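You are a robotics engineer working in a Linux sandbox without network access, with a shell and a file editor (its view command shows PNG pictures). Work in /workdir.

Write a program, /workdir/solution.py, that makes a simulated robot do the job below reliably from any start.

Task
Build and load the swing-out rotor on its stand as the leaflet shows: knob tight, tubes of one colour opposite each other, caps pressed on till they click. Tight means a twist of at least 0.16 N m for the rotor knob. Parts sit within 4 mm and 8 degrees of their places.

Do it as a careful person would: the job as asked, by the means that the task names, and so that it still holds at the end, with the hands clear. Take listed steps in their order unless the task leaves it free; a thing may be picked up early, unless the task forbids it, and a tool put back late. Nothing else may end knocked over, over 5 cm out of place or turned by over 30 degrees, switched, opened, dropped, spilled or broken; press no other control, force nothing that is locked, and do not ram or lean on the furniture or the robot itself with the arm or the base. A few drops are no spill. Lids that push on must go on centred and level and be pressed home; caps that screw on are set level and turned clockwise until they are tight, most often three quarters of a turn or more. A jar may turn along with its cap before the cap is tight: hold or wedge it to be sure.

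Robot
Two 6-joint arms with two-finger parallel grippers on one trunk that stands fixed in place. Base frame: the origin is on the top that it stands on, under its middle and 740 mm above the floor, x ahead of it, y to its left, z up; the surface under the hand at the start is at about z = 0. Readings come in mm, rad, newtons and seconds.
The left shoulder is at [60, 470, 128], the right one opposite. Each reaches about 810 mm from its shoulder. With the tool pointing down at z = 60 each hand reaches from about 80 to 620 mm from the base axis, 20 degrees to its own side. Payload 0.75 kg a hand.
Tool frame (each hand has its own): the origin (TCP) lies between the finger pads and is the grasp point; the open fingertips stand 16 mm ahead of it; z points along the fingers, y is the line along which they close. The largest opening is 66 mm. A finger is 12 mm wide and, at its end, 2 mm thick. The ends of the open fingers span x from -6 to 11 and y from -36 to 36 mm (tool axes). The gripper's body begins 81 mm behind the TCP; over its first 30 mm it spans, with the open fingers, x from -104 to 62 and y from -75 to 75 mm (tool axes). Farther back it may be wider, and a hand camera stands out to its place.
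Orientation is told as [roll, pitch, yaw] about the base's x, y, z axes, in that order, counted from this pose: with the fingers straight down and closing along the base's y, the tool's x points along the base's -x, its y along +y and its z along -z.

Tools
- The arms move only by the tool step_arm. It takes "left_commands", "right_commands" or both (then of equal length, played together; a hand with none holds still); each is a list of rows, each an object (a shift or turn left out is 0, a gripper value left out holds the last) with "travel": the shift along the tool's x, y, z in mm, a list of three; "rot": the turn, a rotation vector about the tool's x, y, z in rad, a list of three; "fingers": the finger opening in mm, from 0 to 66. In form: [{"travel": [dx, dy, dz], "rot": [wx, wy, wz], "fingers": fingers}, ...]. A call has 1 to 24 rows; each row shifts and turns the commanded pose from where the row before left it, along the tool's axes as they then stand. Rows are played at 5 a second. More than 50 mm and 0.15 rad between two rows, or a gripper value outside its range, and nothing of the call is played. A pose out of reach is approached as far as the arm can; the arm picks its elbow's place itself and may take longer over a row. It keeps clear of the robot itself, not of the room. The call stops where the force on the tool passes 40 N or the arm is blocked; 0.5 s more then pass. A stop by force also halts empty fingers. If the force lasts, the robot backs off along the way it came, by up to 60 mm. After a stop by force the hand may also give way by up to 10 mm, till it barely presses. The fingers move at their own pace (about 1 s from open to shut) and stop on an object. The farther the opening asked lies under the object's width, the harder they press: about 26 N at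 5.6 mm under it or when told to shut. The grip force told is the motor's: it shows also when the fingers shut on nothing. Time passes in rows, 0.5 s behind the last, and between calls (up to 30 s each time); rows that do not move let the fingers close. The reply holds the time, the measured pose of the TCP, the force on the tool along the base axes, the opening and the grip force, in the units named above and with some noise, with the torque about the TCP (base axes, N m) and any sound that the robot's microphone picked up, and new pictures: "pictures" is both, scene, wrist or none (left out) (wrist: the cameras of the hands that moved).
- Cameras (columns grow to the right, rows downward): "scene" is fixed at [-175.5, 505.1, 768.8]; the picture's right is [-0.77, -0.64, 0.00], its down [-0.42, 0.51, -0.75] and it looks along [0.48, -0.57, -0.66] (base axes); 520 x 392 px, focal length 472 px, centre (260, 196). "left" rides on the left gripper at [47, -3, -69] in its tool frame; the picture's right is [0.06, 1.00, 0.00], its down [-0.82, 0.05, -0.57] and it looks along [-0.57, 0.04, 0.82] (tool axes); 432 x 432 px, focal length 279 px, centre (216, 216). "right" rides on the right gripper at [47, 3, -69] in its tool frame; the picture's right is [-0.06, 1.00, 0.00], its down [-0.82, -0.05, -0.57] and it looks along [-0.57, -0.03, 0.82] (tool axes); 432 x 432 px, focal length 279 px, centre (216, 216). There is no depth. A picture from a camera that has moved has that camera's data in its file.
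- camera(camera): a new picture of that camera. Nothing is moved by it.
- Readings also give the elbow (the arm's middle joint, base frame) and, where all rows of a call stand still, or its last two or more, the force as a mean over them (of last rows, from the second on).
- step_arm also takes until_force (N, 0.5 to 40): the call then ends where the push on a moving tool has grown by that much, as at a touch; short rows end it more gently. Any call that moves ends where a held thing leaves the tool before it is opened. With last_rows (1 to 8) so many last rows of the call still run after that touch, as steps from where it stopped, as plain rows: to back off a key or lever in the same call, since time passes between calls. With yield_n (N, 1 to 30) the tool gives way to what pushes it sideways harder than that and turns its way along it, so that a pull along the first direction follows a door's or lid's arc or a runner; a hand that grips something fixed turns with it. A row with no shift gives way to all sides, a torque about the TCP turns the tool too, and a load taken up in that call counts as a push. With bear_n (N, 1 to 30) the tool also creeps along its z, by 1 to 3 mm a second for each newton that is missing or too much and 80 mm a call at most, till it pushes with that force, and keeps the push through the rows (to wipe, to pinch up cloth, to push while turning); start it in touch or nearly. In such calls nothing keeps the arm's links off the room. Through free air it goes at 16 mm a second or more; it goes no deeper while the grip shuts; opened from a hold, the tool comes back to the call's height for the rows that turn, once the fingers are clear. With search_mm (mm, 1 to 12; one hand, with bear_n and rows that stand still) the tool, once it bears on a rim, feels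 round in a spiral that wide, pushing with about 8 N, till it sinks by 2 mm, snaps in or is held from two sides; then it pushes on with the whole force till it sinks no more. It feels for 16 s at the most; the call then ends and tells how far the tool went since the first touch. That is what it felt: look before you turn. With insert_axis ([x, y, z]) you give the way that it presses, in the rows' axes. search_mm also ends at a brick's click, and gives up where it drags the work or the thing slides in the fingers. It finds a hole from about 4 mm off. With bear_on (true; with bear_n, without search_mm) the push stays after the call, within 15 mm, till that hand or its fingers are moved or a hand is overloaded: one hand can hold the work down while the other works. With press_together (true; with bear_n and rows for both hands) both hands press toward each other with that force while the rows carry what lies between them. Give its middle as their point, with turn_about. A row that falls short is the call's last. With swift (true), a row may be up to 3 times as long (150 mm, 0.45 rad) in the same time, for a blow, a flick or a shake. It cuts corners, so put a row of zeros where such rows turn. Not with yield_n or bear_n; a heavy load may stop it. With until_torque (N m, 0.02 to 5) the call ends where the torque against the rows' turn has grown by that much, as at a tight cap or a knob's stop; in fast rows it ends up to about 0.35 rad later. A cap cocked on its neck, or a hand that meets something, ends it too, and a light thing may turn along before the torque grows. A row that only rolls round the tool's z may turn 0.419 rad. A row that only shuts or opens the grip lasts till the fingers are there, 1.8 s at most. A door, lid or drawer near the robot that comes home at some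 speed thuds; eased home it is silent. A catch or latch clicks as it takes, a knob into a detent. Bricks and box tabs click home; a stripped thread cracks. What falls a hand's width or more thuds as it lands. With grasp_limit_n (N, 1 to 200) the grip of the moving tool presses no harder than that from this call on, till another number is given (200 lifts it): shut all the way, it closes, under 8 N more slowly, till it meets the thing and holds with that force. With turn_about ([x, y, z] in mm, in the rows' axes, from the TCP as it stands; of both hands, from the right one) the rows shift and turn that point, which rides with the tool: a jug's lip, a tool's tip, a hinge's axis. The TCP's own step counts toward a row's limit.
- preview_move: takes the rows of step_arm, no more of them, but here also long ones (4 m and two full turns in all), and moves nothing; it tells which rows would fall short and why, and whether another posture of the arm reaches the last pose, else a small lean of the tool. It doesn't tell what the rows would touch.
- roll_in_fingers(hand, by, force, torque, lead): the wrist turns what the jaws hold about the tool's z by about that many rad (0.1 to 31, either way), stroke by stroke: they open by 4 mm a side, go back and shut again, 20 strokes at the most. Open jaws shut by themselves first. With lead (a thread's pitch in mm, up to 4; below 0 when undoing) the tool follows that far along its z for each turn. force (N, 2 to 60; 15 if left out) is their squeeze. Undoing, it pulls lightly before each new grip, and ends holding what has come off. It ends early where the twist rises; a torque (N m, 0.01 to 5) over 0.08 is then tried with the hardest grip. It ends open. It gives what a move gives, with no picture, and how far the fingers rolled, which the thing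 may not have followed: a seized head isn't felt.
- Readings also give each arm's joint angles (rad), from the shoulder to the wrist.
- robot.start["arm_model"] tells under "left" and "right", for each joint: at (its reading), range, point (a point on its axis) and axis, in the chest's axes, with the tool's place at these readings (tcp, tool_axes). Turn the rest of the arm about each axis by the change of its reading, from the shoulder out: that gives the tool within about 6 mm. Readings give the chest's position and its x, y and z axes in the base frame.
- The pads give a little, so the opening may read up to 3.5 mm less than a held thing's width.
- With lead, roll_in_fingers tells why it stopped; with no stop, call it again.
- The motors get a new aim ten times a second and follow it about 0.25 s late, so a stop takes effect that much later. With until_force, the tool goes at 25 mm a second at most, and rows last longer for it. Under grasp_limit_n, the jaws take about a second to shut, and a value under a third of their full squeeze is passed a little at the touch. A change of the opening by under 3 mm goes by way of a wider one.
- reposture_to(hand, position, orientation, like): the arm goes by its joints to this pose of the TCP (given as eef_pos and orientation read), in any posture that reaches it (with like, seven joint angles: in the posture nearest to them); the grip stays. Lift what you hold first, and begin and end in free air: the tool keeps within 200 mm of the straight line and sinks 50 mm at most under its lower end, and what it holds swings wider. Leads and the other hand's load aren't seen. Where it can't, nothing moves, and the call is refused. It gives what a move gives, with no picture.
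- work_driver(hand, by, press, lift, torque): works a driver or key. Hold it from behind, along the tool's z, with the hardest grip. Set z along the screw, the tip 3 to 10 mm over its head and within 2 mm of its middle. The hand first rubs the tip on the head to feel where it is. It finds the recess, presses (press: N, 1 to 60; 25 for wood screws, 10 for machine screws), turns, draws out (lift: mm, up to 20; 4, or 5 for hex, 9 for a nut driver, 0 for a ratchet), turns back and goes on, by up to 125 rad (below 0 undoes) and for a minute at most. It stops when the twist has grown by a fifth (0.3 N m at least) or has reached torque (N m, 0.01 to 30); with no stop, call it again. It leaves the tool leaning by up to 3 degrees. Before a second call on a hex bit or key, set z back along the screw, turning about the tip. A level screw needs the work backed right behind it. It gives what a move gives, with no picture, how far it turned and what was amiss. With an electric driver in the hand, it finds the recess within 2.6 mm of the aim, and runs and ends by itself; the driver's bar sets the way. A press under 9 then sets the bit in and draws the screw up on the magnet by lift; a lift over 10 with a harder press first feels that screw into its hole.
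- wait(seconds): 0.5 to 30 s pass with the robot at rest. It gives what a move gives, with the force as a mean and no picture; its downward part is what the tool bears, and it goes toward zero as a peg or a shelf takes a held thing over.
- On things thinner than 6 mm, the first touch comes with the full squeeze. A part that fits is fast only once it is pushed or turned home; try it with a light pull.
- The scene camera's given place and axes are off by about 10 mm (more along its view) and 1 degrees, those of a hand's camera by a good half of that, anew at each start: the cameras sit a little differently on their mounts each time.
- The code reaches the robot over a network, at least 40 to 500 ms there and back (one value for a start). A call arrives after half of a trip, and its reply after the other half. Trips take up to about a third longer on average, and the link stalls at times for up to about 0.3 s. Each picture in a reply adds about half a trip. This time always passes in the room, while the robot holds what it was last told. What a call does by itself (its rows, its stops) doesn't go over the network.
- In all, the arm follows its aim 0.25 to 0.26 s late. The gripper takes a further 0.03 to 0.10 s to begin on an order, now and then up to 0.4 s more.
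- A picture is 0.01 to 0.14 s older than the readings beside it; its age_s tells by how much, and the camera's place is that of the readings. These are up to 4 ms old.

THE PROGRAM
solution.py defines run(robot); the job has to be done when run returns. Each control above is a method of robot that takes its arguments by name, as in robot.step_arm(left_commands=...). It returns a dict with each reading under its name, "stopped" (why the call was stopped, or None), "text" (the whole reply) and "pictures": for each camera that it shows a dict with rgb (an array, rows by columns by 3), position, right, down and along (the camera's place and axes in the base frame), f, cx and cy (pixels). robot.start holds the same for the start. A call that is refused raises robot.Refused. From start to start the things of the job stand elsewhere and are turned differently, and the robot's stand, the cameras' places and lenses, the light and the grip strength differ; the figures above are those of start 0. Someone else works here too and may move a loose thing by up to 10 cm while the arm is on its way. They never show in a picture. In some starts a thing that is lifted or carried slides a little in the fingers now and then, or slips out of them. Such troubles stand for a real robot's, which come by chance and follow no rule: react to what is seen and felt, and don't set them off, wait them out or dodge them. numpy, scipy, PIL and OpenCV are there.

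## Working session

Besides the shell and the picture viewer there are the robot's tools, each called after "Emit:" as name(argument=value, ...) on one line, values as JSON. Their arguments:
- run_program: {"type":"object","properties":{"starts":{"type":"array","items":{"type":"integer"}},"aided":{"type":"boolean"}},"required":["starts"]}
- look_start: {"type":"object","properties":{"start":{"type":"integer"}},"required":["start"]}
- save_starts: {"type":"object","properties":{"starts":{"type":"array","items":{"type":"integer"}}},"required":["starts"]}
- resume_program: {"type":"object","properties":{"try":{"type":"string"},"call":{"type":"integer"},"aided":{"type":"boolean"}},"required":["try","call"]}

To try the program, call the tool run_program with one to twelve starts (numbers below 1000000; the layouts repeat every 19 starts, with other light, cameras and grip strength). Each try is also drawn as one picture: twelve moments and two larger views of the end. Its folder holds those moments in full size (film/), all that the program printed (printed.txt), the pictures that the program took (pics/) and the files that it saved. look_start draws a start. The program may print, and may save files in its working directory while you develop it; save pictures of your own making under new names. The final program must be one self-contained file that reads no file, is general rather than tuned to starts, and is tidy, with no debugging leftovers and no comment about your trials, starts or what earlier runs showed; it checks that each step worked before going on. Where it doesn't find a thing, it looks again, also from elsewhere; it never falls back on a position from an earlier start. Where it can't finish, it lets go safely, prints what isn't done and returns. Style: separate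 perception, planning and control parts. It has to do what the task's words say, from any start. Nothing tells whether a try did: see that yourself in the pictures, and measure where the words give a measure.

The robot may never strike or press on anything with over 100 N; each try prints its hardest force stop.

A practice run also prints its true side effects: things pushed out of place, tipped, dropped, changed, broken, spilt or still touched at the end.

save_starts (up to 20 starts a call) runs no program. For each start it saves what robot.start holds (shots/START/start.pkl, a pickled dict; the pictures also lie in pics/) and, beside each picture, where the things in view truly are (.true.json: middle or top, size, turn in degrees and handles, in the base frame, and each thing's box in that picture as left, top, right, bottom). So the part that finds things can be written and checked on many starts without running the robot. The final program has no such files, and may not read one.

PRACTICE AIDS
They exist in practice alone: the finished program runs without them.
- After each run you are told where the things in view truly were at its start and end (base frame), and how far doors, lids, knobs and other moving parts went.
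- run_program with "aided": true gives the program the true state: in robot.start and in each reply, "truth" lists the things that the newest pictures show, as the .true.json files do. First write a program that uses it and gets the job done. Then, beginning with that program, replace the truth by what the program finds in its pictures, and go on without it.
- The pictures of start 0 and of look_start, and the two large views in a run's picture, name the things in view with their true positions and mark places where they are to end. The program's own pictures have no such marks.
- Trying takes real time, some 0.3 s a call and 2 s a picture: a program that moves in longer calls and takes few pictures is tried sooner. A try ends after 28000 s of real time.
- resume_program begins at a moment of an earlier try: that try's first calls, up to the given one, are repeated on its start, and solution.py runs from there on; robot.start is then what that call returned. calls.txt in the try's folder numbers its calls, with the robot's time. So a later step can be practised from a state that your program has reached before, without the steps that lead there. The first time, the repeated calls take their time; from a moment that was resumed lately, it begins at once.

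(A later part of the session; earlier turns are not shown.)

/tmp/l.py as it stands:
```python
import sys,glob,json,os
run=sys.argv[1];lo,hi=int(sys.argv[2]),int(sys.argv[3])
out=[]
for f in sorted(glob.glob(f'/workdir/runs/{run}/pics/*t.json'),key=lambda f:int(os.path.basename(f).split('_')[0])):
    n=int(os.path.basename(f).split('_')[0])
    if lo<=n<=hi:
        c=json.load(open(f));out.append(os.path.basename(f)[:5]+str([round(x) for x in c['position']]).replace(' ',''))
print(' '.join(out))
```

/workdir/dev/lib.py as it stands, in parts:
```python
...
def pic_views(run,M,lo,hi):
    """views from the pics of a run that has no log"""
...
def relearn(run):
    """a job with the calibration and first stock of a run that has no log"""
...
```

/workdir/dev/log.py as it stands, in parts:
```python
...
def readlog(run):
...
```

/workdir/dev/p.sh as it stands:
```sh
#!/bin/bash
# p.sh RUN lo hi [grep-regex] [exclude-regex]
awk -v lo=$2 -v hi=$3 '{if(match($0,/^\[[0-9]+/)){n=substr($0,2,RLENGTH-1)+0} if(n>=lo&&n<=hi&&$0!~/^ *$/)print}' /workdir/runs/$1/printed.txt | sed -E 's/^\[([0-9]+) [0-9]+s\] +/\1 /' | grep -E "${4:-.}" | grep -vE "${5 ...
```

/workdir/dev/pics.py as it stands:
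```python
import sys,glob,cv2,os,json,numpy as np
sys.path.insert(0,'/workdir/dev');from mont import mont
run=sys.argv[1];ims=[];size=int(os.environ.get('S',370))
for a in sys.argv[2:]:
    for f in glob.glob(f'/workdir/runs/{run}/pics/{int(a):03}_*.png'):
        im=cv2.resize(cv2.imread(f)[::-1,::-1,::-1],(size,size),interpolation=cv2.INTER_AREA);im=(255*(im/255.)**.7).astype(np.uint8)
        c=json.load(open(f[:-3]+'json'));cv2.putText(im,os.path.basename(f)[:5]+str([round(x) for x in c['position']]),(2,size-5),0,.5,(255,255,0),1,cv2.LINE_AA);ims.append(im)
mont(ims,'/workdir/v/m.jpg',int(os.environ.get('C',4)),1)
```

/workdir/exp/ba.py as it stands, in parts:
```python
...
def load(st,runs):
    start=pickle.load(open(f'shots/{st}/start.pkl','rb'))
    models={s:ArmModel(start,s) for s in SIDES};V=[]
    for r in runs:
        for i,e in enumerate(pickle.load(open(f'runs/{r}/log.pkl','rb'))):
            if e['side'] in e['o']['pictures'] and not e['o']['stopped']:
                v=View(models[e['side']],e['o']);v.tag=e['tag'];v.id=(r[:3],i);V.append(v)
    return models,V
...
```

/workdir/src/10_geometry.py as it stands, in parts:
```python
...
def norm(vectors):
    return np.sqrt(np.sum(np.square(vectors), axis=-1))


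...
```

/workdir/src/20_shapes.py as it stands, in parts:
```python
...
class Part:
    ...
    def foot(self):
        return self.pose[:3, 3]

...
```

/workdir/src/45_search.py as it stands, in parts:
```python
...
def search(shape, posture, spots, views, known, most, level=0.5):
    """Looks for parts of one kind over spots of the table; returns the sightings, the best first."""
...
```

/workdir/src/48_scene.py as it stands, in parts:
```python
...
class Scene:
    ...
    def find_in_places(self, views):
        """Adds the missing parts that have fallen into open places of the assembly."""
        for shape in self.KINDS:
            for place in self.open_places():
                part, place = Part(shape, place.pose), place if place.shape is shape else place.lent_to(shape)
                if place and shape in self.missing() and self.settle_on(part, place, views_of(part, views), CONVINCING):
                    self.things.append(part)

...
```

```bash
cd /workdir; cat src/10_geometry.py | sed -n 85,178p; cat > /tmp/t.py <<'E'
exec(open('/workdir/dev/lib.py').read())
L=readlog('030_start136')
for c in (999,1002,1003,1004,1005): print(c,L[c][0],np.round(L[c][2]['right_joint angles'],3),L[c][2]['right_eef_pos'])
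L=readlog('030_start135')
for c in range(150,300):
    t=[t for t in L[c][2].get('truth') or [] if t['name']=='rotor knob']
    if t and L[c][2]['pictures']: print(c,t[0]['centre'],end=' ')
E
OMP_NUM_THREADS=1 python3 /tmp/t.py
```

```text
def levelled(pose, height):
    """A nearly upright pose made plumb about the point of its axis at that height."""
    return shift(*apply(pose, [0, 0, height]) - height * UP) @ turn("z", bearing(pose[:, 0]))


FINGERS_DOWN = turn("y", math.pi)


def hand_attitude(heading, tilt, roll=0.0):
    """Fingers down and rolled about the vertical, then tilted to point toward a heading."""
    return turn("z", heading) @ turn("y", -np.asarray(tilt)) @ turn("z", roll) @ FINGERS_DOWN


class Chain:
    """Kinematics of one arm: waist, shoulder, elbow, forearm roll, wrist pitch, wrist roll."""

    LOWER = np.array([-3.0, -1.75, 0.33, -2.9, 0.22, -2.97])
    UPPER = np.array([3.0, 1.17, 3.00, 2.9, 2.12, 2.97])
    LINK = 300.0
    ELBOW_SETBACK = 59.55
    HAND_LENGTH = 199.75

    def __init__(self, shoulder, offsets=(0.0,) * 6):
        self.shoulder = shoulder
        self.offsets = np.array(offsets)

    def frames(self, joints):
        """Poses of the upper arm, the forearm and the tool."""
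        q = np.moveaxis(joints + self.offsets, -1, 0)
        upper = self.shoulder @ turn("z", q[0]) @ turn("y", q[1])
        fore = upper @ shift(self.ELBOW_SETBACK, 0, self.LINK) @ turn("y", q[2] - math.pi / 2)
        wrist = fore @ shift(self.LINK) @ turn("x", q[3]) @ turn("y", q[4]) @ turn("x", q[5])
        return upper, fore, wrist @ shift(self.HAND_LENGTH) @ turn("y", math.pi / 2)

    def tool(self, joints):
        return self.frames(joints)[2]

    def solve(self, tool):
        """Joint angles for one tool pose or a stack of them (elbow up, wrist bent down)."""
        local = inverse(self.shoulder) @ tool
        x, y, z = np.moveaxis(local[..., :3, 3] - self.HAND_LENGTH * local[..., :3, 2], -1, 0)
        upper, fore = math.hypot(self.ELBOW_SETBACK, self.LINK), self.LINK
        setback = math.atan2(self.ELBOW_SETBACK, self.LINK)
        cosine = np.clip((x * x + y * y + z * z - upper**2 - fore**2) / (2 * upper * fore), -1, 1)
        bend = np.arccos(cosine)
        waist = np.arctan2(y, x)
        rise = np.arctan2(np.hypot(x, y), z) - np.arctan2(fore * np.sin(bend), upper + fore * cosine)
        rest = turn("y", math.pi / 2 - rise - bend) @ turn("z", -waist) @ local @ turn("y", -math.pi / 2)
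        joints = [waist, rise - setback, bend + setback,
                  np.arctan2(rest[..., 1, 0], -rest[..., 2, 0]),
                  np.arccos(np.clip(rest[..., 0, 0], -1, 1)),
                  np.arctan2(rest[..., 0, 1], rest[..., 0, 2])]
        return np.stack(joints, axis=-1) - self.offsets

    @classmethod
    def slack(cls, joints):
        """How far the joints stay from their limits; below 0 the pose is out of reach."""
        return np.minimum(joints - cls.LOWER, cls.UPPER - joints).min(axis=-1)

    def jacobian(self, joints):
        tools = self.tool(joints + np.vstack([np.zeros(6), 1e-5 * np.eye(6)]))
        return np.array([difference(tool, tools[0]) for tool in tools[1:]]).T / 1e-5


class Readings:
    """Translates between one arm's raw readings and joint angles."""

    def __init__(self, start, side):
        self.side = side
        model = start["arm_model"][side]
        self.chain = Chain(shift(*np.add(model["point"][1], [0, 0, start["chest position"][2]])))
        mirror = model["axis"][0][2]
        self.signs = np.array([mirror, 1, 1, mirror, 1, mirror])

    def tool(self, reply):
        attitude = Rotation.from_euler("xyz", reply[self.side + "_orientation"]).as_matrix()
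        return make_pose(attitude, reply[self.side + "_eef_pos"]) @ FINGERS_DOWN

    def joints(self, reply):
        """The coarsely told joint angles, sharpened by the finely told tool pose."""
        told = np.delete(reply[self.side + "_joint angles"], 2) * self.signs
        weight = np.array([10, 10, 10, 2000, 2000, 2000.0])
        system = np.vstack([self.chain.jacobian(told) * weight[:, None], 700 * np.eye(6)])
        error = np.r_[difference(self.tool(reply), self.chain.tool(told)) * weight, np.zeros(6)]
        return told + np.linalg.lstsq(system, error, rcond=None)[0]

    def posture_request(self, joints):
        tool = self.chain.tool(joints)
        attitude = Rotation.from_matrix((tool @ FINGERS_DOWN)[:3, :3]).as_euler("xyz")
        return {"hand": self.side, "position": tool[:3, 3].tolist(), "orientation": attitude.tolist(),
                "like": np.insert(joints * self.signs, 2, 0.0).tolist()}


999 step_arm [ 1.33  0.67  0.    0.75  0.02  1.39 -0.02] [197.3, 109.1, 186.2]
1002 step_arm [ 1.32  0.77  0.    0.75  0.04  1.29 -0.03] [203.9, 130.1, 127.6]
1003 step_arm [ 1.32  0.78  0.    0.74  0.04  1.29 -0.03] [203.9, 130.6, 127.4]
1004 step_arm [ 1.32  0.79  0.    0.66  0.04  1.37 -0.03] [203.7, 130.0, 146.6]
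1005 step_arm [ 1.29 -0.14  0.    1.94  0.05  1.01 -0.08] [153.8, -107.5, 176.4]
151 [130.0, -44.0, 14.0] 152 [130.0, -44.0, 14.0] 158 [130.0, -44.0, 14.0] 159 [130.0, -44.0, 14.0] 162 [130.0, -44.0, 14.0] 163 [130.0, -44.0, 14.0] 171 [130.0, -44.0, 14.0] 172 [130.0, -44.0, 14.0] 181 [130.0, -44.0, 14.0] 182 [130.0, -44.0, 14.0] 186 [130.0, -44.0, 14.0] 187 [130.0, -44.0, 14.0] 191 [130.0, -44.0, 14.0] 192 [130.0, -44.0, 14.0] 200 [130.0, -44.0, 14.0] 201 [130.0, -44.0, 14.0] 207 [130.0, -44.0, 14.0] 208 [130.0, -44.0, 14.0] 212 [130.0, -44.0, 14.0] 213 [130.0, -44.0, 14.0] 216 [130.0, -44.0, 14.0] 217 [130.0, -44.0, 14.0] 230 [174.0, 42.0, 14.0] 232 [174.0, 42.0, 14.0] 234 [174.0, 42.0, 14.0] 236 [174.0, 42.0, 14.0] 238 [174.0, 42.0, 14.0] 240 [174.0, 42.0, 14.0] 242 [174.0, 42.0, 14.0] 244 [174.0, 42.0, 14.0] 246 [174.0, 42.0, 14.0] 248 [174.0, 42.0, 14.0] 250 [174.0, 42.0, 14.0] 252 [174.0, 42.0, 14.0] 254 [174.0, 42.0, 14.0] 256 [174.0, 42.0, 14.0] 258 [174.0, 42.0, 14.0] 261 [174.0, 42.0, 14.0] 263 [174.0, 42.0, 14.0] 265 [174.0, 42.0, 14.0] 267 [174.0, 42.0, 14.0] 269 [174.0, 42.0, 14.0] 271 [174.0, 42.0, 14.0] 273 [174.0, 42.0, 14.0] 275 [174.0, 42.0, 14.0] 277 [174.0, 42.0, 14.0] 279 [174.0, 42.0, 14.0] 281 [174.0, 42.0, 14.0] 283 [174.0, 42.0, 14.0] 285 [174.0, 42.0, 14.0] 287 [174.0, 42.0, 14.0] 289 [174.0, 42.0, 14.0] 291 [174.0, 42.0, 14.0] 293 [174.0, 42.0, 14.0] 295 [174.0, 42.0, 14.0] 297 [174.0, 42.0, 14.0] 
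```

```bash
cd /workdir; sed -n 95,314p src/20_shapes.py
```

```text
    def hides(self, points, eye, growth):
        start = apply(self.inward, points)
        enter, leave = crossing(start, apply(self.inward, eye) - start, self.low - growth, self.high + growth)
        return np.maximum(enter.max(axis=1), 0) < np.minimum(leave.min(axis=1), 1)

    def distance(self, points):
        local = apply(self.inward, points)
        return norm(local - np.clip(local, self.low, self.high))


@dataclass(eq=False)
class Shape:
    """A kind of part. Its origin is the middle of its foot, and z is its axis."""

    name: str
    number: int  # how many of them there are
    radius: float
    height: float
    solids: list
    edges: list
    colour: str
    colour_points: list
    period: float = 0.0  # the turn after which it looks the same; 0 if it is round
    opaque: bool = True
    slopes: tuple = (0.0,)  # how steeply its axis may rise when it lies on its side
    waist: float = 0.5  # the share of its height about which it looks most alike when turned end for end

    @cached_property
    def end_for_end(self):
        return shift(z=2 * self.waist * self.height) @ turn("y", math.pi)

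    @cached_property
    def lying_poses(self):
        """How it can lie on its side with its middle over the origin."""
        poses = turn("y", math.pi / 2 - np.array(self.slopes)) @ shift(z=-self.height / 2)
        return shift(z=-apply(poses, np.vstack(self.edges)[:, :3])[..., 2].min(axis=1)) @ poses

    @cached_property
    def skin(self):
        """Points all over its outside."""
        eyes = np.array([(400, 0, -200), (-200, 350, 200), (-200, -350, 0)])
        return np.vstack([self.outline(eye)[::5, :3] for eye in eyes])

    def hides(self, points, eye, growth):
        return np.any([solid.hides(points, eye, growth) for solid in self.solids], axis=0)

    def outline(self, eye):
        """The edges that an eye sees, all in the part's own axes."""
        edges = np.vstack(self.edges + [solid.flanks(eye) for solid in self.solids])
        return edges[~self.hides(edges[:, :3], eye, -0.3)]


QUARTERS = turn("z", np.arange(4) * math.pi / 2)
PIN_HEIGHT = 68.5
PIN_AXES = shift(z=PIN_HEIGHT) @ turn("x", np.array([-0.5, 0.5]) * math.pi)


def rotor_shape():
    """A hub on a plate with four forks, whose notches take the buckets' pins."""
    solids, edges = [Drum(19, 12, 38)], [ring(19, 38)]
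    for quarter in QUARTERS:
        solids.append(Block((0, -30, 0), (42, 30, 12), quarter))
        own = [line((42, -20, 12), (42, 20, 12)), line((8.4, -8.4, 38), (8.4, 8.4, 38), 5),
               carry_edges(shift(30, 30), ring(12, 12, 12)[:3])]
        for inner, outer in ((20.3, 28.8), (-20.3, -28.8)):
            solids += [Block((40, inner, 0), (83.5, outer, 10), quarter),
                       Block((40, inner, 10), (65, outer, 20), quarter),
                       Block((78.5, inner, 10), (83.5, outer, 20), quarter)]
            own += [loop((near, inner, 20), (far, inner, 20), (far, outer, 20), (near, outer, 20))
                    for near, far in ((40, 64.5), (79, 83.5))]
            own += [line((42, y, 0), (83.5, y, 0)) for y in (inner, outer)]
            own += [line((83.5, y, 0), (83.5, y, 20)) for y in (inner, outer)]
            own.append(line((83.5, inner, 0), (83.5, outer, 0)))
        edges.append(carry_edges(quarter, np.vstack(own)))
    marks = apply(QUARTERS, [(28, 0, 12), (55, 24.5, 15), (55, -24.5, 15)]).reshape(-1, 3)
    return Shape("rotor", 1, 88, 38, solids, edges, "grey", marks, math.pi / 2)


def tube_shape(colour, filled_to):
    """A clear tube, of which only the coloured lid and the filling show."""
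    solids = [Drum(10.6, 109.6, 120), ClearDrum(7.8, 20, 110), Drum(7, 22.7, filled_to), Cone(7, 1.5, 22.7)]
    edges = [ring(10.6, 120, 20), ring(10.6, 109.6, 20), ring(7, filled_to, 8)]
    return Shape(colour + " tube", 2, 10.5, 120, solids, edges, colour, ring(4, 115, 4)[:, :3], slopes=(1.8 * DEG,))


STAND = Shape("stand", 1, 57.5, 134,
              [Drum(57.5, 0, 8), Drum(20, 8, 76.3), Block((-8, -8, 76), (8, 8, 112)), Drum(4.9, 114, 133)],
              [ring(57.5, 8, 48), ring(57.5, 0, 48), ring(20, 76.3), ring(4, 134, 10)]
              + [carry_edges(quarter, line((8, 8, 77), (8, 8, 111), 4)) for quarter in QUARTERS],
              "black", ring(42, 8, 12)[:, :3], math.pi / 2)
ROTOR = rotor_shape()
COLLAR = Shape("collar", 1, 16, 12, [Drum(15.9, 0, 12)], [ring(15.9, 12), ring(15.9, 0), ring(6.1, 12, 14)],
               "yellow", ring(11, 8, 6)[:, :3])
KNOB = Shape("knob", 1, 19, 28, [Drum(18.9, 11.3, 27.2), Drum(13.2, 0.1, 11.3)],
             [ring(18.6, 27.2), ring(18.9, 11.3), ring(13.2, 0.1, 20), ring(5.9, 0.3, 8)],
             "black", ring(11, 20, 6)[:, :3], slopes=(0, 26.5 * DEG), waist=0.69)
BUCKET = Shape("bucket", 4, 19, 90, [Drum(18.85, 0.3, 89.6)] + [Drum(3.4, 19, 28, axis) for axis in PIN_AXES],
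               [ring(18.85, 89.6), ring(18.85, 0.3), ring(16.4, 89.5, 16)]
               + [carry_edges(axis, ring(3.4, 28, 6)) for axis in PIN_AXES],
               "dark", line((0, 0, 0), (0, 0, 90), 15)[:, :3], math.pi)
ADAPTER = Shape("adapter", 4, 14.8, 99, [Drum(14.7, 0.3, 98.8)], [ring(14.7, 98.8), ring(14.7, 0.3), ring(9, 98.6, 14)],
                "yellow", line((0, 0, 0), (0, 0, 99), 16)[:, :3])
TUBES = (tube_shape("blue", 60.5), tube_shape("red", 90.5))
CAP = Shape("cap", 4, 22, 55, [Drum(21.3, 6.5, 54), Drum(22.3, 0, 6.5)],
            [ring(20.6, 54.4), ring(21.6, 6.6), ring(22.3, 0)],
            "milky", np.vstack([ring(10, height, 3) for height in (15, 30, 45)])[:, :3], opaque=False)
RACK = Shape("rack", 1, 90, 50, [Block((-84, -20, 0), (84, 20, 50))],
             [loop((-84, -20, 50), (84, -20, 50), (84, 20, 50), (-84, 20, 50))],
             "grey", line((-84, 14, 50), (84, 14, 50), 28)[:, :3], math.pi)
LEAFLET_SLANT = turn("y", 30 * DEG)
LEAFLET = Shape("leaflet", 1, 470, 266, [Block((0, -210, 0), (300, 210, 307), LEAFLET_SLANT)],
                [carry_edges(LEAFLET_SLANT, loop((0, -210, 7), (0, 210, 7), (0, 210, 307), (0, -210, 307)))],
                "grey", apply(LEAFLET_SLANT, line((0, -240, 100), (0, 240, 100), 80)[:, :3]), 2 * math.pi)
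WALL = Shape("wall", 2, 3000, 1500, [Block((0, -2000, 0), (1000, 2000, 1500))], [], "grey", [], opaque=False)
# The small parts and the leaflet of another job, to the left of this one.
NEXT_WORKPLACE = Shape("next workplace", 1, 3000, 280,
                       [Block((-1000, 440, 0), (1000, 1200, 80)),
                        Block((-20, 520, 0), (300, 1200, 320), LEAFLET_SLANT)],
                       [], "grey", [], opaque=False)


@dataclass(eq=False)
class Part:
    """One thing in the room."""

    shape: Shape
    pose: np.ndarray
    seat: object = None  # what it has been mounted on
    fastened: bool = False  # screwed tight or clicked home

    @property
    def foot(self):
        return self.pose[:3, 3]

    @property
    def middle(self):
        return self.foot + self.pose[:3, 2] * self.shape.height / 2

    @property
    def top(self):
        return self.foot + self.pose[:3, 2] * self.shape.height

    @property
    def posture(self):
        return "lying" if abs(self.pose[2, 2]) < 0.7 else "upright" if self.pose[2, 2] > 0 else "inverted"

    @property
    def perched(self):
        """Whether it rests on something else than the table or the rack's floor."""
        if self.posture == "lying":
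            rests = [Part(self.shape, pose) for pose in self.shape.lying_poses]
            return all(abs(self.pose[2, 2] - rest.pose[2, 2]) > 0.07 or self.middle[2] > rest.middle[2] + 3
                       for rest in rests)
        return abs(self.pose[2, 2]) < 0.99 or self.middle[2] > self.shape.height / 2 + 8

    @property
    def size(self):
        """The radius of a ball about the middle that holds the part."""
        return math.hypot(self.shape.radius, self.shape.height / 2)

    def hides(self, points, eye):
        inward = inverse(self.pose)
        return self.shape.hides(apply(inward, points), apply(inward, eye), 0.7)

    def distance(self, points):
        local = apply(inverse(self.pose), points)
        return np.min([solid.distance(local) for solid in self.shape.solids], axis=0)


# The leaflet's steps in order: the parts, what carries them, and where they belong in its axes.
# Where a step has two kinds of parts, they take turns round the stand.
LEAFLET_STEPS = [
    ((ROTOR,), STAND, [shift(z=76.3)]),
    ((COLLAR,), ROTOR, [shift(z=38)]),
    ((KNOB,), COLLAR, [shift(z=12)]),
    ((BUCKET,), ROTOR, QUARTERS @ shift(71.7, 0, 12.9 - PIN_HEIGHT)),
    ((ADAPTER,), BUCKET, [shift(z=3.5)]),
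    (TUBES, ADAPTER, [shift(z=5.5)]),
    ((CAP,), BUCKET, [shift(z=81)]),
]


@dataclass(eq=False)
class Place:
    """Where a part belongs on its seat or, without a seat, where it is put on the table."""

    shape: Shape
    seat: Part
    offset: np.ndarray
    stopover: bool = False  # the part only waits here to be taken on

    @property
    def pose(self):
        return self.seat.pose @ self.offset if self.seat else self.offset

    def lent_to(self, shape):
        """This place as a stopover for a tube of either colour, or None."""
        return replace(self, shape=shape, stopover=True) if shape in TUBES and self.shape in TUBES else None

    def turned(self, angle):
        return replace(self, offset=self.offset @ turn("z", angle))


class Trouble(Exception):
    """A step did not work out."""


class NoWay(Trouble):
    """A move was not begun, because it cannot be made."""


class Slip(Trouble):
    """The held part has left the fingers."""


class Outdated(Trouble):
    """A part was found to rest otherwise than planned for; nothing else has changed."""
```

```bash
cd /workdir; cat > /tmp/b.py <<'E'
import glob,re,collections
S=collections.defaultdict(list)
for d in sorted(glob.glob('runs/0[23]*')):
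    cur=None
    for l in open(d+'/printed.txt'):
        m=re.match(r'\[(\d+) \d+s\] +(.*)',l)
        if not m: continue
        t=m.group(2)
        if t.startswith('TAKE'):
            z=float(t.split()[-1][:-1]);g=re.search(r'TAKE (.*?) \(.* (left|right) tilt (\d+) cost (\S+)',t)
            cur=[d[5:].replace('_start',':'),int(m.group(1)),g.group(2)[0],int(g.group(3)),float(g.group(4)),0]
            if not(z<19.5 or abs(z-22)<.01): S[g.group(1).split()[-1]].append(cur)
        elif t.startswith('BLOCKED') and cur: cur[-1]+=1
for k,v in S.items():
    print(k,len(v),'blocked',sum(c[-1]>0 for c in v),[c for c in v if c[-1]>(0 if k=='rotor' else 1)])
print(sorted((c[4],c[2],c[3],c[5]) for c in S['rotor'])[-25:])
print(sorted((c[4],c[2],c[3],c[5]) for c in S['tube'])[-15:])
E
python3 /tmp/b.py; ls runs | cut -c1-3 | uniq -c | tr '\n' ' '
```

```text
rotor 63 blocked 6 [['020:67', 118, 'l', 30, 2.63, 1], ['020:71', 362, 'l', 30, 2.49, 1], ['021:76', 139, 'l', 30, 2.51, 3], ['021:78', 233, 'l', 30, 2.62, 1], ['027:116', 340, 'l', 30, 2.62, 1], ['030:134', 137, 'l', 30, 2.49, 1]]
collar 62 blocked 2 []
knob 80 blocked 0 []
bucket 225 blocked 4 []
adapter 214 blocked 0 []
tube 220 blocked 1 [['023:94', 1655, 'r', 30, 2.29, 5]]
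cap 206 blocked 6 [['021:81', 1117, 'r', 0, 1.22, 10]]
[(2.62, 'l', 30, 1), (2.62, 'l', 30, 1), (2.63, 'l', 30, 1), (2.7, 'l', 30, 0), (2.7, 'l', 30, 0), (2.71, 'l', 30, 0), (2.77, 'r', 30, 0), (2.82, 'l', 30, 0), (2.82, 'r', 30, 0), (2.82, 'r', 30, 0), (2.82, 'r', 30, 0), (2.82, 'r', 30, 0), (2.94, 'r', 30, 0), (2.95, 'r', 30, 0), (3.17, 'l', 30, 0), (3.51, 'l', 40, 0), (3.51, 'l', 40, 0), (3.51, 'l', 40, 0), (3.54, 'r', 40, 0), (3.55, 'r', 40, 0), (3.55, 'r', 40, 0), (3.57, 'l', 40, 0), (3.59, 'l', 40, 0), (3.63, 'l', 40, 0), (3.64, 'l', 40, 0)]
[(3.18, 'r', 40, 0), (3.59, 'r', 40, 0), (3.82, 'l', 40, 0), (3.91, 'l', 40, 0), (3.93, 'r', 50, 0), (3.98, 'l', 50, 0), (4.02, 'r', 40, 0), (4.06, 'l', 50, 0), (4.06, 'r', 40, 0), (4.18, 'r', 50, 0), (4.22, 'r', 50, 0), (4.24, 'l', 50, 0), (4.39, 'r', 60, 0), (4.41, 'r', 50, 0), (4.87, 'r', 70, 0)]
      1 003       2 004       1 005       1 006      10 007       9 008       2 009       1 010       1 011       1 012       1 013       4 014       6 015      12 016       1 017      10 018      10 019       8 020       8 021      10 022       8 023      10 024       1 025       8 027      10 028      10 030 
```

```bash
cd /workdir; dev/p.sh 021_start76 139 185 'moved|BLOCK|held|SETTLE'; echo; dev/p.sh 030_start134 137 175 'moved|BLOCK|held|SETTLE'; echo;  dev/p.sh 027_start116 340 378 'moved|BLOCK|held|SETTLE'
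```

```text
152 held (-0.1 1.6 -0.0 -0.2 0.2 -0.4) 0.81 247 39.60
153 moved 144.30 (0.2 0.7 -7.6 0.6 0.4 0.0) F [6.9, -12.9, -3.3]
154 moved 115.30 (1.0 0.2 -1.0 0.4 -0.1 -0.1) F [6.0, -12.3, -3.4]
155 moved 100.30 (0.1 -0.4 8.8 -0.8 -0.5 0.0) F [4.1, -9.4, 0.1]
155 BLOCKED
156 moved 152.30 (-4.0 0.9 0.2 -0.0 0.2 -0.3) F [-4.6, 9.9, -7.6]
159 held (-0.3 -0.0 0.4 0.1 -0.1 0.0) 0.82 243 39.60
160 moved 144.30 (0.1 0.6 -0.8 -0.2 0.2 0.1) F [-0.5, -1.0, -1.7]
161 moved 115.30 (1.5 -0.6 0.3 -0.2 -0.2 -0.0) F [-0.5, 2.4, -1.8]
162 moved 152.30 (0.3 -0.6 -0.9 0.1 -0.0 0.2) F [-5.1, 10.8, -7.9]
163 moved 144.30 (-1.5 -0.3 0.2 0.2 0.2 -0.0) F [6.3, -13.7, -1.7]
164 moved 115.30 (0.1 0.5 1.4 -0.0 0.0 -0.0) F [5.3, -12.5, -3.9]
165 moved 100.30 (1.2 -1.1 8.7 -0.6 -0.7 -0.2) F [0.1, -1.3, 9.4]
165 BLOCKED
166 moved 152.30 (-0.5 -0.8 -1.1 0.1 0.1 -0.0) F [-5.3, 11.1, -7.4]
169 held (1.2 0.0 -1.0 -0.2 2.9 0.1) 0.81 247 39.70
170 moved 144.30 (-0.4 0.1 -0.8 0.0 0.1 0.0) F [6.7, -12.7, -2.7]
171 moved 115.30 (-1.3 1.0 -1.7 -0.0 -0.0 -0.2) F [0.4, -0.3, -1.6]
172 moved 152.30 (-0.5 -0.5 -0.1 -0.0 0.0 0.2) F [-5.0, 10.1, -7.6]
173 moved 144.30 (-0.3 -0.2 4.3 0.0 0.0 0.2) F [4.6, -11.7, -2.2]
174 moved 115.30 (-0.1 0.8 -4.7 0.1 0.0 0.1) F [-1.3, 2.0, -3.6]
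175 moved 100.30 (0.5 -2.0 9.0 -0.7 -0.5 -0.1) F [-1.1, -0.4, 7.6]
175 BLOCKED
176 moved 152.30 (-0.0 0.0 5.4 -0.4 -0.2 -0.2) F [-3.3, 6.6, -8.1]
179 held (1.2 -0.1 -0.8 0.1 4.2 0.1) 0.84 251 39.70
182 held (0.1 -0.1 -0.2 0.1 -0.1 -0.0) 0.83 243 39.70
183 moved 144.30 (-0.2 0.4 1.3 -0.0 -0.3 0.1) F [4.0, -6.0, -4.8]
184 moved 115.30 (-0.0 -0.9 -0.5 -0.0 0.2 -0.1) F [0.5, -1.3, -2.1]
185 moved 100.30 (1.1 0.2 -0.3 -0.1 -0.1 0.2) F [1.8, -2.6, -1.4]

150 held (0.1 0.0 -0.3 0.3 0.1 0.3) 0.82 273 38.60
151 moved 144.30 (-0.5 1.5 -4.1 0.5 0.3 0.4) F [7.7, -13.8, -1.8]
152 moved 115.30 (-0.7 -0.1 -0.4 -0.0 0.2 0.0) F [0.0, -2.0, -7.1]
153 moved 100.30 (1.4 -2.5 8.2 -0.5 -0.4 -0.1) F [0.9, 0.2, 7.2]
153 BLOCKED
154 moved 152.30 (-2.3 0.1 -2.6 0.3 0.3 -0.3) F [-4.2, 10.1, -7.9]
157 held (1.8 0.2 -1.2 -0.1 6.4 0.6) 0.83 277 38.60
158 moved 144.30 (-0.1 0.1 -1.7 0.2 0.2 0.0) F [6.0, -12.1, -2.9]
159 moved 115.30 (-0.3 -1.1 1.2 -0.1 -0.1 0.2) F [0.7, -1.4, -0.8]
160 moved 100.30 (-0.2 -0.1 0.6 -0.2 -0.0 0.0) F [0.3, -4.0, -1.7]
161 moved 92.30 (0.0 -0.2 2.0 -0.1 0.0 0.0) F [0.7, -1.7, -1.4]
162 moved 76.30 (0.4 -0.3 1.7 0.0 0.0 0.0) F [-0.7, 1.2, -1.0]
164 held (0.3 -0.5 -0.1 0.1 1.7 0.1) 0.85 251 38.60
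169 SETTLE rotor (-0.1 0.5 -0.1) 0.14 0.82 394

353 held (-0.3 0.5 0.4 -0.1 -0.2 0.0) 0.79 259 38.50
354 moved 144.20 (-0.7 1.2 -4.6 0.6 0.2 -0.1) F [8.8, -14.6, -2.0]
355 moved 115.20 (0.3 0.3 -0.6 0.2 -0.0 -0.0) F [8.1, -13.2, -1.9]
356 moved 100.20 (0.7 -0.4 8.7 -0.4 -0.3 0.1) F [5.7, -8.1, 1.2]
356 BLOCKED
357 moved 152.20 (-0.6 -0.3 2.3 -0.1 0.1 -0.1) F [-7.9, 12.1, -8.6]
360 held (0.1 0.1 -0.2 -0.0 0.0 -0.0) 0.77 260 38.50
361 moved 144.20 (-0.3 0.0 -0.0 0.1 -0.1 -0.1) F [6.4, -9.6, -2.2]
362 moved 115.20 (1.0 0.8 -0.3 0.2 0.1 0.1) F [7.8, -15.5, -2.2]
363 moved 152.20 (0.1 0.5 2.8 -0.4 0.1 0.3) F [-6.7, 12.1, -8.5]
364 moved 144.20 (0.7 0.1 -1.4 0.3 -0.1 -0.3) F [8.6, -14.5, -1.4]
365 moved 115.20 (0.5 0.2 -0.6 0.2 -0.1 0.1) F [9.1, -14.2, -1.7]
366 moved 100.20 (-0.6 0.5 -0.0 -0.1 -0.2 -0.1) F [7.8, -13.3, -3.4]
367 moved 92.20 (-0.3 0.1 -1.4 -0.2 -0.3 -0.2) F [-0.7, 0.4, -2.4]
368 moved 76.20 (-0.8 0.3 0.9 -0.4 -0.0 -0.1) F [0.1, -2.8, -1.8]
370 held (-0.0 -0.4 0.5 0.2 0.2 -0.0) 0.82 236 38.50
375 SETTLE rotor (-0.6 0.8 -0.1) 0.10 0.79 395
```

```bash
cd /workdir; cat > /tmp/b.py <<'E'
import glob,re,collections,pickle,numpy as np
R=[];ALL=[]
for d in sorted(glob.glob('runs/0[23]*')):
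    try: f=open(d+'/log.pkl','rb')
    except: continue
    Q=[]
    while True:
        try: e=pickle.load(f)
        except Exception: break
        Q.append({s[0]:(e[2][s+'_joint angles'][3],np.linalg.norm(e[2][s+'_force'])) for s in('left','right')})
    cur=None
    for l in open(d+'/printed.txt'):
        m=re.match(r'\[(\d+) \d+s\] +(.*)',l)
        if not m: continue
        t=m.group(2);n=int(m.group(1))
        if t.startswith('TAKE'):
            g=re.search(r'TAKE (.*?) \(.* (left|right) tilt (\d+) cost (\S+)',t)
            cur=dict(run=d[5:],name=g.group(1),s=g.group(2)[0],tilt=g.group(3),cost=g.group(4),b=0,el=9,n=n,mn=9,F=0);ALL.append(cur)
        elif t.startswith('BLOCKED') and cur: cur['b']+=1
        elif t.startswith('moved') and cur and n<len(Q):
            cur['el']=min(cur['el'],Q[n][cur['s']][0]);cur['mn']=min(q[cur['s']][0] for q in Q[cur['n']+1:n+1]);cur['F']=max(q[cur['s']][1] for q in Q[cur['n']+1:n+1])
print([(c['el'],c['s'],c['b'],round(c['F'])) for c in sorted(ALL,key=lambda c:c['el']) if c['name']=='rotor' and c['el']<9])
print([(c['mn'],c['name'][:2],c['b'],round(c['F'])) for c in sorted(ALL,key=lambda c:c['mn'])[:60]],len(ALL))
E
python3 /tmp/b.py
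```

```text
[(0.386, 'l', 0, 27), (0.468, 'l', 0, 19), (0.468, 'l', 0, 18), (0.492, 'l', 0, 19), (0.508, 'l', 0, 20), (0.525, 'l', 1, 19), (0.529, 'l', 1, 17), (0.536, 'l', 0, 19), (0.536, 'l', 0, 18), (0.538, 'l', 0, 19), (0.553, 'l', 1, 17), (0.576, 'l', 0, 19), (0.593, 'l', 0, 19), (0.6, 'l', 0, 17), (0.632, 'r', 0, 19), (0.632, 'l', 0, 18), (0.763, 'l', 0, 16), (0.771, 'l', 3, 16), (0.82, 'l', 0, 15), (0.826, 'l', 0, 15), (0.834, 'l', 0, 15), (0.836, 'l', 0, 15), (0.84, 'l', 0, 14), (0.841, 'l', 0, 16), (0.846, 'l', 0, 15), (0.859, 'l', 1, 16), (0.867, 'l', 0, 15), (0.876, 'l', 1, 15), (0.881, 'l', 0, 14), (0.883, 'l', 0, 15), (0.892, 'l', 0, 15), (0.901, 'l', 0, 15), (0.901, 'l', 0, 12), (0.915, 'l', 0, 15), (1.204, 'r', 0, 13), (1.215, 'r', 0, 14), (1.293, 'r', 0, 14), (1.319, 'r', 0, 11), (1.342, 'r', 0, 11), (1.374, 'r', 0, 13), (1.374, 'r', 0, 13), (1.395, 'r', 0, 12), (1.4, 'r', 0, 12), (1.403, 'r', 0, 11), (1.459, 'r', 0, 14), (1.478, 'r', 0, 14), (1.532, 'r', 0, 12), (1.628, 'r', 0, 13), (1.693, 'r', 0, 10), (1.696, 'r', 0, 10), (1.71, 'r', 0, 14), (1.712, 'r', 0, 14), (1.717, 'r', 0, 13), (1.717, 'r', 0, 13), (1.765, 'l', 0, 10), (1.766, 'l', 0, 11)]
[(0.361, 'ad', 0, 15), (0.374, 'bu', 0, 14), (0.379, 're', 0, 12), (0.386, 'ro', 0, 27), (0.4, 'ad', 0, 13), (0.4, 're', 0, 11), (0.401, 'bu', 1, 15), (0.401, 'ad', 0, 15), (0.407, 're', 0, 12), (0.408, 'bu', 0, 14), (0.41, 'bu', 0, 14), (0.41, 'bu', 0, 15), (0.412, 're', 0, 12), (0.415, 'bu', 0, 15), (0.415, 'bu', 0, 14), (0.417, 're', 0, 12), (0.422, 're', 0, 12), (0.422, 'ad', 0, 15), (0.424, 'kn', 0, 15), (0.426, 'bu', 0, 14), (0.426, 'ad', 0, 14), (0.431, 're', 0, 12), (0.433, 'bl', 0, 13), (0.433, 'bu', 0, 15), (0.436, 'ro', 0, 18), (0.44, 'ro', 0, 19), (0.442, 're', 0, 12), (0.447, 'bu', 0, 14), (0.452,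 'ad', 0, 13), (0.456, 'bu', 0, 14), (0.457, 'ad', 0, 14), (0.459, 'bu', 0, 16), (0.463, 'bl', 0, 14), (0.464, 'ca', 0, 12), (0.466, 'bu', 0, 16), (0.469, 'ro', 0, 19), (0.471, 'bu', 0, 15), (0.473, 'ro', 0, 19), (0.473, 'bl', 0, 13), (0.478, 'bu', 0, 14), (0.48, 'bu', 0, 16), (0.48, 'bu', 0, 13), (0.482, 'bu', 0, 12), (0.482, 'bl', 0, 13), (0.489, 're', 0, 12), (0.49, 'bu', 0, 14), (0.492, 're', 0, 16), (0.494, 'ro', 0, 19), (0.494, 're', 0, 14), (0.499, 'ro', 0, 20), (0.499, 'bu', 0, 14), (0.499, 'kn', 0, 13), (0.499, 'bu', 0, 14), (0.501, 'bu', 0, 15), (0.508, 're', 0, 14), (0.51, 'bl', 0, 14), (0.511, 'bu', 0, 15), (0.513, 'bu', 0, 15), (0.517, 'bu', 0, 15), (0.517, 'bu', 1, 15)] 1322
```

```bash
cd /workdir; python3 /tmp/l.py 028_start121 690 1010
```

```text
691_l[147,250,231] 692_r[274,-223,329] 699_l[300,35,314] 700_r[274,-224,329] 706_l[301,32,208] 707_r[274,-224,329] 712_l[289,47,265] 713_r[274,-225,330] 716_l[119,-36,236] 717_r[298,-70,267] 725_l[119,-35,237] 726_r[307,-192,323] 732_l[119,-35,238] 733_r[305,-193,207] 737_l[118,-35,239] 738_r[310,-184,319] 741_l[235,21,225] 742_r[310,-186,319] 750_l[236,23,226] 751_r[309,-185,319] 763_l[236,24,228] 764_r[308,-182,319] 772_l[236,24,229] 773_r[308,-182,316] 781_l[236,24,229] 782_r[309,-182,316] 790_l[236,24,229] 791_r[308,-182,317] 800_l[236,24,230] 801_r[308,-181,317] 809_l[236,24,230] 810_r[306,-185,313] 818_l[236,24,230] 819_r[310,-181,315] 827_l[236,24,230] 828_r[308,-181,316] 836_l[236,24,230] 837_r[307,-182,315] 846_l[236,24,230] 847_r[307,-182,316] 850_l[236,24,230] 851_r[321,-325,227] 857_l[236,24,230] 858_r[84,-161,227] 866_l[236,24,230] 867_r[86,-163,227] 873_l[292,278,337] 875_l[372,244,305] 877_l[372,213,338] 879_l[430,133,328] 881_l[296,348,347] 883_l[250,221,339] 886_l[192,220,346] 888_l[155,76,338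] 890_l[304,27,316] 892_l[293,81,281] 894_l[282,91,332] 896_l[308,123,272] 898_l[256,77,332] 900_l[231,-60,300] 902_l[197,118,266] 905_r[329,-411,336] 907_r[364,-344,306] 909_r[397,-327,330] 911_r[520,-428,332] 913_r[334,-422,282] 915_r[369,-339,348] 917_r[414,-268,342] 919_r[356,-213,344] 921_r[245,-152,342] 923_r[360,-211,306] 925_r[306,-200,343] 927_r[305,-194,281] 929_r[301,-119,338] 931_r[294,-57,339] 934_r[204,-68,341] 936_r[86,-95,341] 938_r[175,-154,337] 940_r[202,-30,289] 942_r[290,-72,319] 945_r[307,-9,305] 950_l[240,60,294] 951_r[191,-64,157] 958_l[240,58,295] 959_r[394,-372,127] 965_l[240,58,295] 966_r[390,-365,154] 970_l[139,167,215] 971_r[317,-285,269] 978_l[248,-22,299] 979_r[317,-286,271] 985_l[250,-23,190] 986_r[318,-286,272] 990_l[239,3,244] 991_r[318,-286,272] 994_l[130,197,231] 995_r[332,-232,229] 1002_[303,36,311] 1003_[332,-232,228]
```

```bash
cd /workdir; python3 dev/pics.py 028_start121 717 725 726 732 733 737 738 741 750 751 846 847
```

```text
(no output)
```

View /workdir/v/m.jpg

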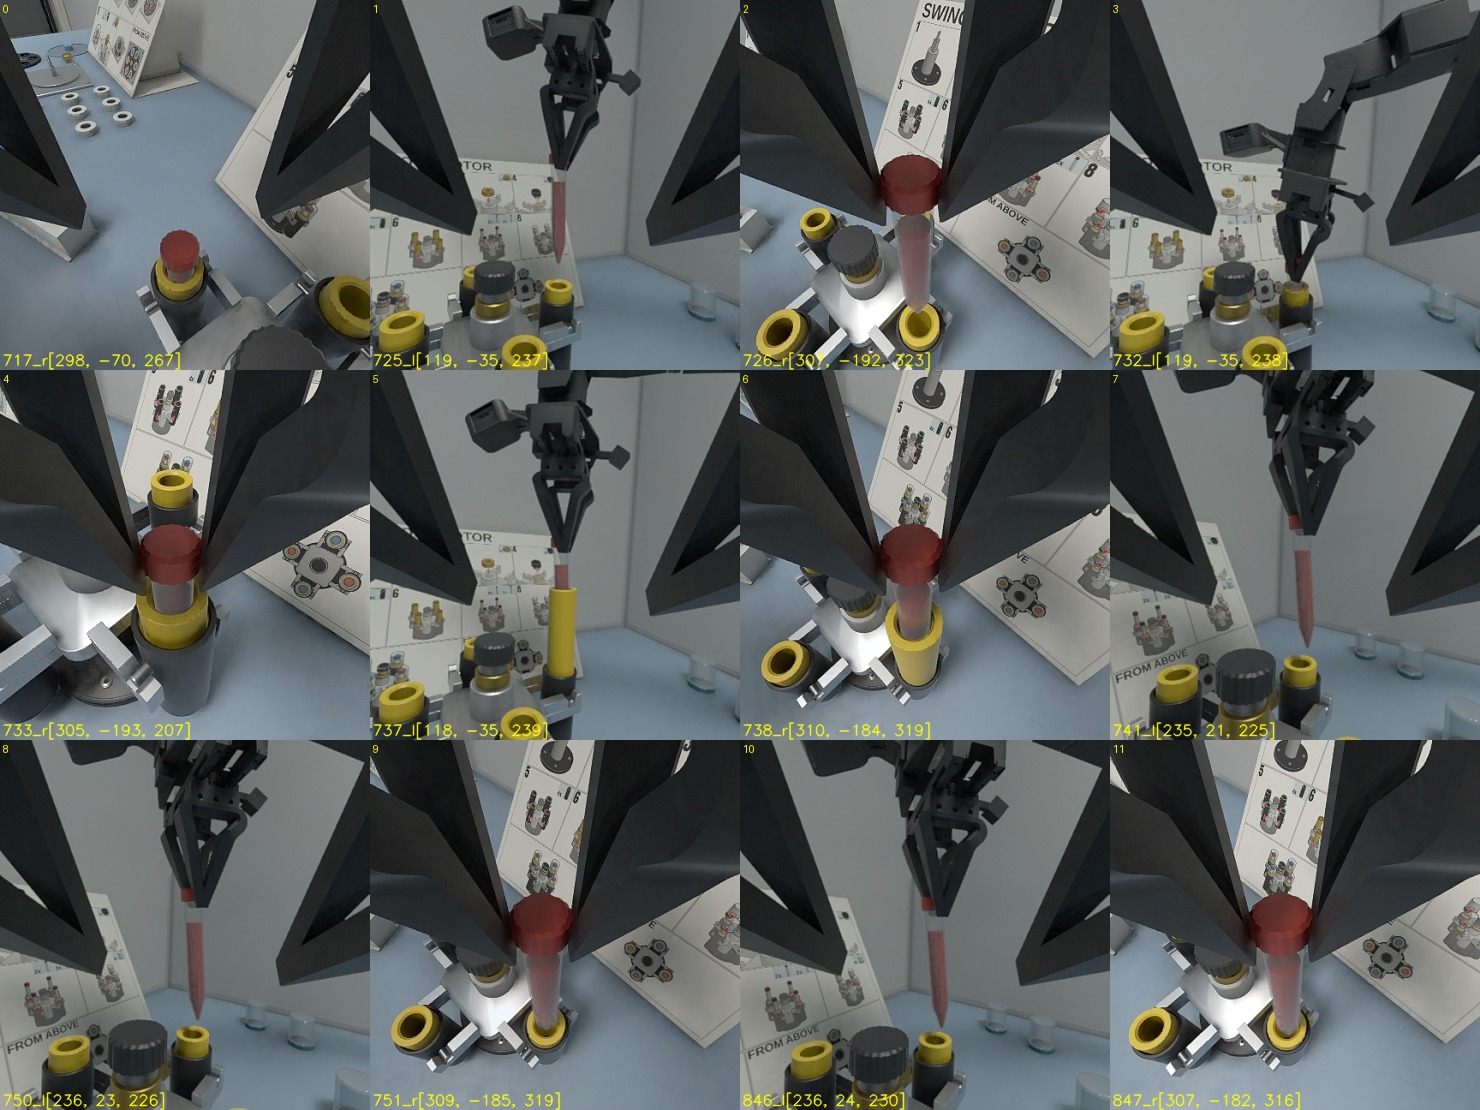

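```bash
cd /workdir; cat src/25_body.py | head -30; cat src/35_fitting.py; cat > /tmp/t.py <<'E'
exec(open('/workdir/dev/lib.py').read())
run='028_start121';j,M=relearn(run);S=j.scene
note=lambda *a:None
V=pic_views(run,M,873,945)
S.things[:]=[t for t in S.things if t.shape not in S.KINDS]
S.find_in_places(V)
print([(t.shape.name,t.foot.round(1).tolist()) for t in S.things if t.seat])
pickle.dump([(p.shape.name,p.pose,S.things.index(p.seat) if p.seat else None) for p in S.things],open('/tmp/s121.pkl','wb'))
E
OMP_NUM_THREADS=1 python3 /tmp/t.py
```

```text
# ======================================================================================
# Geometry: the robot's body
# ======================================================================================

WIDE_OPEN = 66.0
PINCH_POINT = np.array([2.5, 0, 8])  # the middle of the finger pads in tool axes

# Balls (x, y, z, radius) that cover the links, with room to spare everywhere but at the fingers.
FINGER_BALLS = np.array([(1, 1, 14, 2), (6, 1, 14, 2), (-0.5, 3, 7, 3.5), (6.5, 3, 7, 3.5),
                         (-2, 4.5, -1, 5.5), (7, 4.5, -1, 5.5), (-5, 7, -12, 8), (9, 7, -12, 8),
                         (-9, 9, -25, 11), (11, 9, -25, 11), (-15, 12, -41, 14), (15, 12, -41, 14),
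                         (-17, 13, -60, 17), (17, 13, -60, 17)])
HAND_BALLS = np.array([(x, y, -87, 23) for x in (-17, 12) for y in (-62, -31, 0, 31, 62)]
                      + [(-95, 0, -112, 38), (-55, 0, -115, 35), (50, 0, -82, 22), (0, 0, -120, 40),
                         (0, 0, -155, 46), (0, 0, -200, 42)])
FOREARM_BALLS = np.array([(x, 0, 0, 40) for x in range(45, 300, 45)])
UPPER_ARM_BALLS = np.array([(0, 0, z, 38) for z in (160, 200, 240)]
                           + [(x, y, z, r) for x, z, r in ((10, 285, 30), (60, 300, 34)) for y in (-30, 30)])
ARM_BASES = shift(60, np.array([-470, 470]))
TRUNK = Shape("trunk", 1, 600, 900,
              [Drum(52, 0, 45), Drum(34, 0, 95), Drum(22, 0, 900, shift(3, 0, 70) @ turn("y", -17 * DEG))]
              + [solid for base in ARM_BASES
                 for solid in (Drum(102, 0, 22, base), Block((-260, -100, 0), (0, 100, 22), base),
                               Drum(68, 0, 160, base), Block((-260, -60, 0), (0, 60, 80), base))],
              [], "dark", [])
# The room that the robot's own controller keeps free round the bases of its arms.
BERTH = Shape("berth", 1, 600, 102, [Drum(radius, 0, height, base) for base in ARM_BASES
                                     for radius, height in ((117, 85), (104, 102))], [], "dark", [])


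# ======================================================================================
# Perception: fitting a part's outline to the edges in pictures
# ======================================================================================

@dataclass
class Match:
    """A part's outline paired with the edges of one picture."""

    points: np.ndarray
    slopes: np.ndarray  # how each weighted offset changes as its point moves
    offsets: np.ndarray
    hits: float


@dataclass
class Fit:
    """A part's pose, and how well the pictures bear it out."""

    pose: np.ndarray
    support: float  # the share of the outline in view that lies on edges
    evidence: int  # how many outline points were in view


def in_the_way(part, others, view):
    """The things that may stand between a camera and a part."""
    eye, along = view.eye, part.middle - view.eye
    found = list(view.screens)
    for other in others:
        share = np.clip((other.middle - eye) @ along / (along @ along), 0, 1)
        near = norm(eye + share * along - other.middle) < other.size + part.size * share
        if near and other is not part and other.shape.opaque:
            found.append(other)
    return found


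def visible_outline(shape, pose, view, screens):
    """A part's edge points that a view shows, with their pixels and normals."""
    edges = carry_edges(pose, shape.outline(apply(inverse(pose), view.eye)))
    points = edges[:, :3]
    pixels, depth = view.project(points)
    along = view.project(points + edges[:, 3:])[0] - pixels
    seen = view.shows(pixels) & (depth > 20) & (norm(along) * depth > 0.2 * view.focal)
    for screen in screens:
        seen &= ~screen.hides(points, view.eye)
    return points[seen], pixels[seen], unit(along[seen, ::-1] * [1, -1])


def edge_offsets(view, pixels, normals, reach, boldness=0.0):
    """How far along each normal the likeliest edge lies, and how clear it is (0 to 1)."""
    steps = np.arange(-math.ceil(reach) - 1.5, math.ceil(reach) + 1.6, 0.5)
    across = pixels[:, None] + steps[:, None] * normals[:, None]
    profile = sum(cv2.remap(view.smooth, np.float32(across + aside * normals[:, None, ::-1] * [1, -1]), None,
                            cv2.INTER_CUBIC, borderMode=cv2.BORDER_REPLICATE) for aside in (-1.5, 0, 1.5)) / 3
    slope = norm(profile[:, 2:] - profile[:, :-2])
    before, here, after = slope[:, :-2], slope[:, 1:-1], slope[:, 2:]
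    offsets = steps[2:-2] + 0.25 * (after - before) / np.maximum(2 * here - before - after, 1e-6)
    noise = view.grain * (1 + 3 * boldness)
    clarity = np.where((here > before) & (here >= after), 1 / (1 + (noise / (here + 1e-6)) ** 2), 0)
    best = np.argmax(clarity * here ** (0.25 + 0.35 * boldness) * np.exp(-(steps[2:-2] / reach) ** 2), axis=1)
    rows = np.arange(len(pixels))
    return np.clip(offsets[rows, best], -reach, reach), clarity[rows, best]


def match_outline(shape, pose, view, screens, slack):
    """Pairs the outline of a part, which may be off by slack mm, with the edges in one view."""
    points, pixels, normals = visible_outline(shape, pose, view, screens)
    if len(points) == 0:
        return Match(points, points, np.zeros(0), 0.0)
    scale = view.focal / np.median(norm(points - view.eye))
    reach = max(slack * scale, 1.5 + 0.5 * scale)
    boldness = np.clip((slack - 4) / 2, 0, 1)  # a rough guess goes by the strong edges rather than the near ones
    offsets, clarity = edge_offsets(view, pixels, normals, reach, boldness)
    weight = np.sqrt(clarity) / (1 + (offsets / ((0.35 + 0.55 * boldness) * reach)) ** 2) / (0.8 + 0.4 * scale)
    slopes = np.einsum("ni,nij->nj", normals * weight[:, None], view.pixel_slopes(points))
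    return Match(points, slopes, offsets * weight, clarity @ np.exp(-(offsets / (0.9 + 0.3 * scale)) ** 2))


def fit_part(part, views, others, spread, pivot=None, slack=4.0):
    """Refines a part's pose. It may shift and turn by about spread, in the axes of the pivot."""
    pivot = part.pose if pivot is None else pivot
    carried = inverse(pivot) @ part.pose
    screens = [in_the_way(part, others, view) for view in views]
    firmness = np.diag(1 / np.maximum(spread, 1e-5) ** 2)
    motion, pose = np.zeros(6), part.pose
    for share, repeats in ((1, 8 if slack > 5.5 else 2), (0.7, 1), (0.5, 1), (0.3, 1), (0.15, 1), (0, 2)):
        for _ in range(repeats):
            matrix, gradient = firmness.copy(), -firmness @ motion
            matches = [match_outline(part.shape, pose, view, own, share * slack) for view, own in zip(views, screens)]
            for match in matches:
                slopes = nudge_slopes(match.slopes @ pivot[:3, :3], apply(inverse(pivot), match.points) - motion[:3])
                matrix += slopes.T @ slopes
                gradient += slopes.T @ match.offsets
            step = np.linalg.solve(matrix, gradient)
            motion += step
            pose = pivot @ nudge(np.eye(4), motion) @ carried
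            if norm(step[:3]) + part.size * norm(step[3:]) < 0.3:
                break
    evidence = sum(len(match.points) for match in matches)
    return Fit(pose, sum(match.hits for match in matches) / max(evidence, 1), evidence)


def colour_votes(part, marks, colour, views, others):
    """For each sighting of each mark on a part, whether it has the colour."""
    marks, votes = apply(part.pose, marks), []
    for view in views:
        pixels, depth = view.project(marks)
        seen = view.shows(pixels) & (depth > 20)
        for screen in in_the_way(part, others, view):
            seen &= ~screen.hides(marks, view.eye)
        votes += list(view.has_colour(pixels[seen], colour))
    return votes


def colour_agreement(part, views, others):
    """The share of a part's visible marks that have its colour."""
    return np.mean(colour_votes(part, part.shape.colour_points, part.shape.colour, views, others) or 0.5)


def views_of(part, views, most=8):
    """The views that show a part best."""
    showing = []
    for view in views:
        pixels, depth = view.project(apply(part.pose, part.shape.skin))
        share = np.mean(view.shows(pixels) & (depth > 20))
        if share > 0.3:
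            showing.append((norm(part.middle - view.eye) / share**1.5, view))
    return [view for _, view in sorted(showing, key=lambda entry: entry[0])[:most]]


[('rotor', [338.1, -89.4, 75.9]), ('collar', [338.0, -89.1, 114.7]), ('knob', [338.3, -89.6, 125.9])]
```

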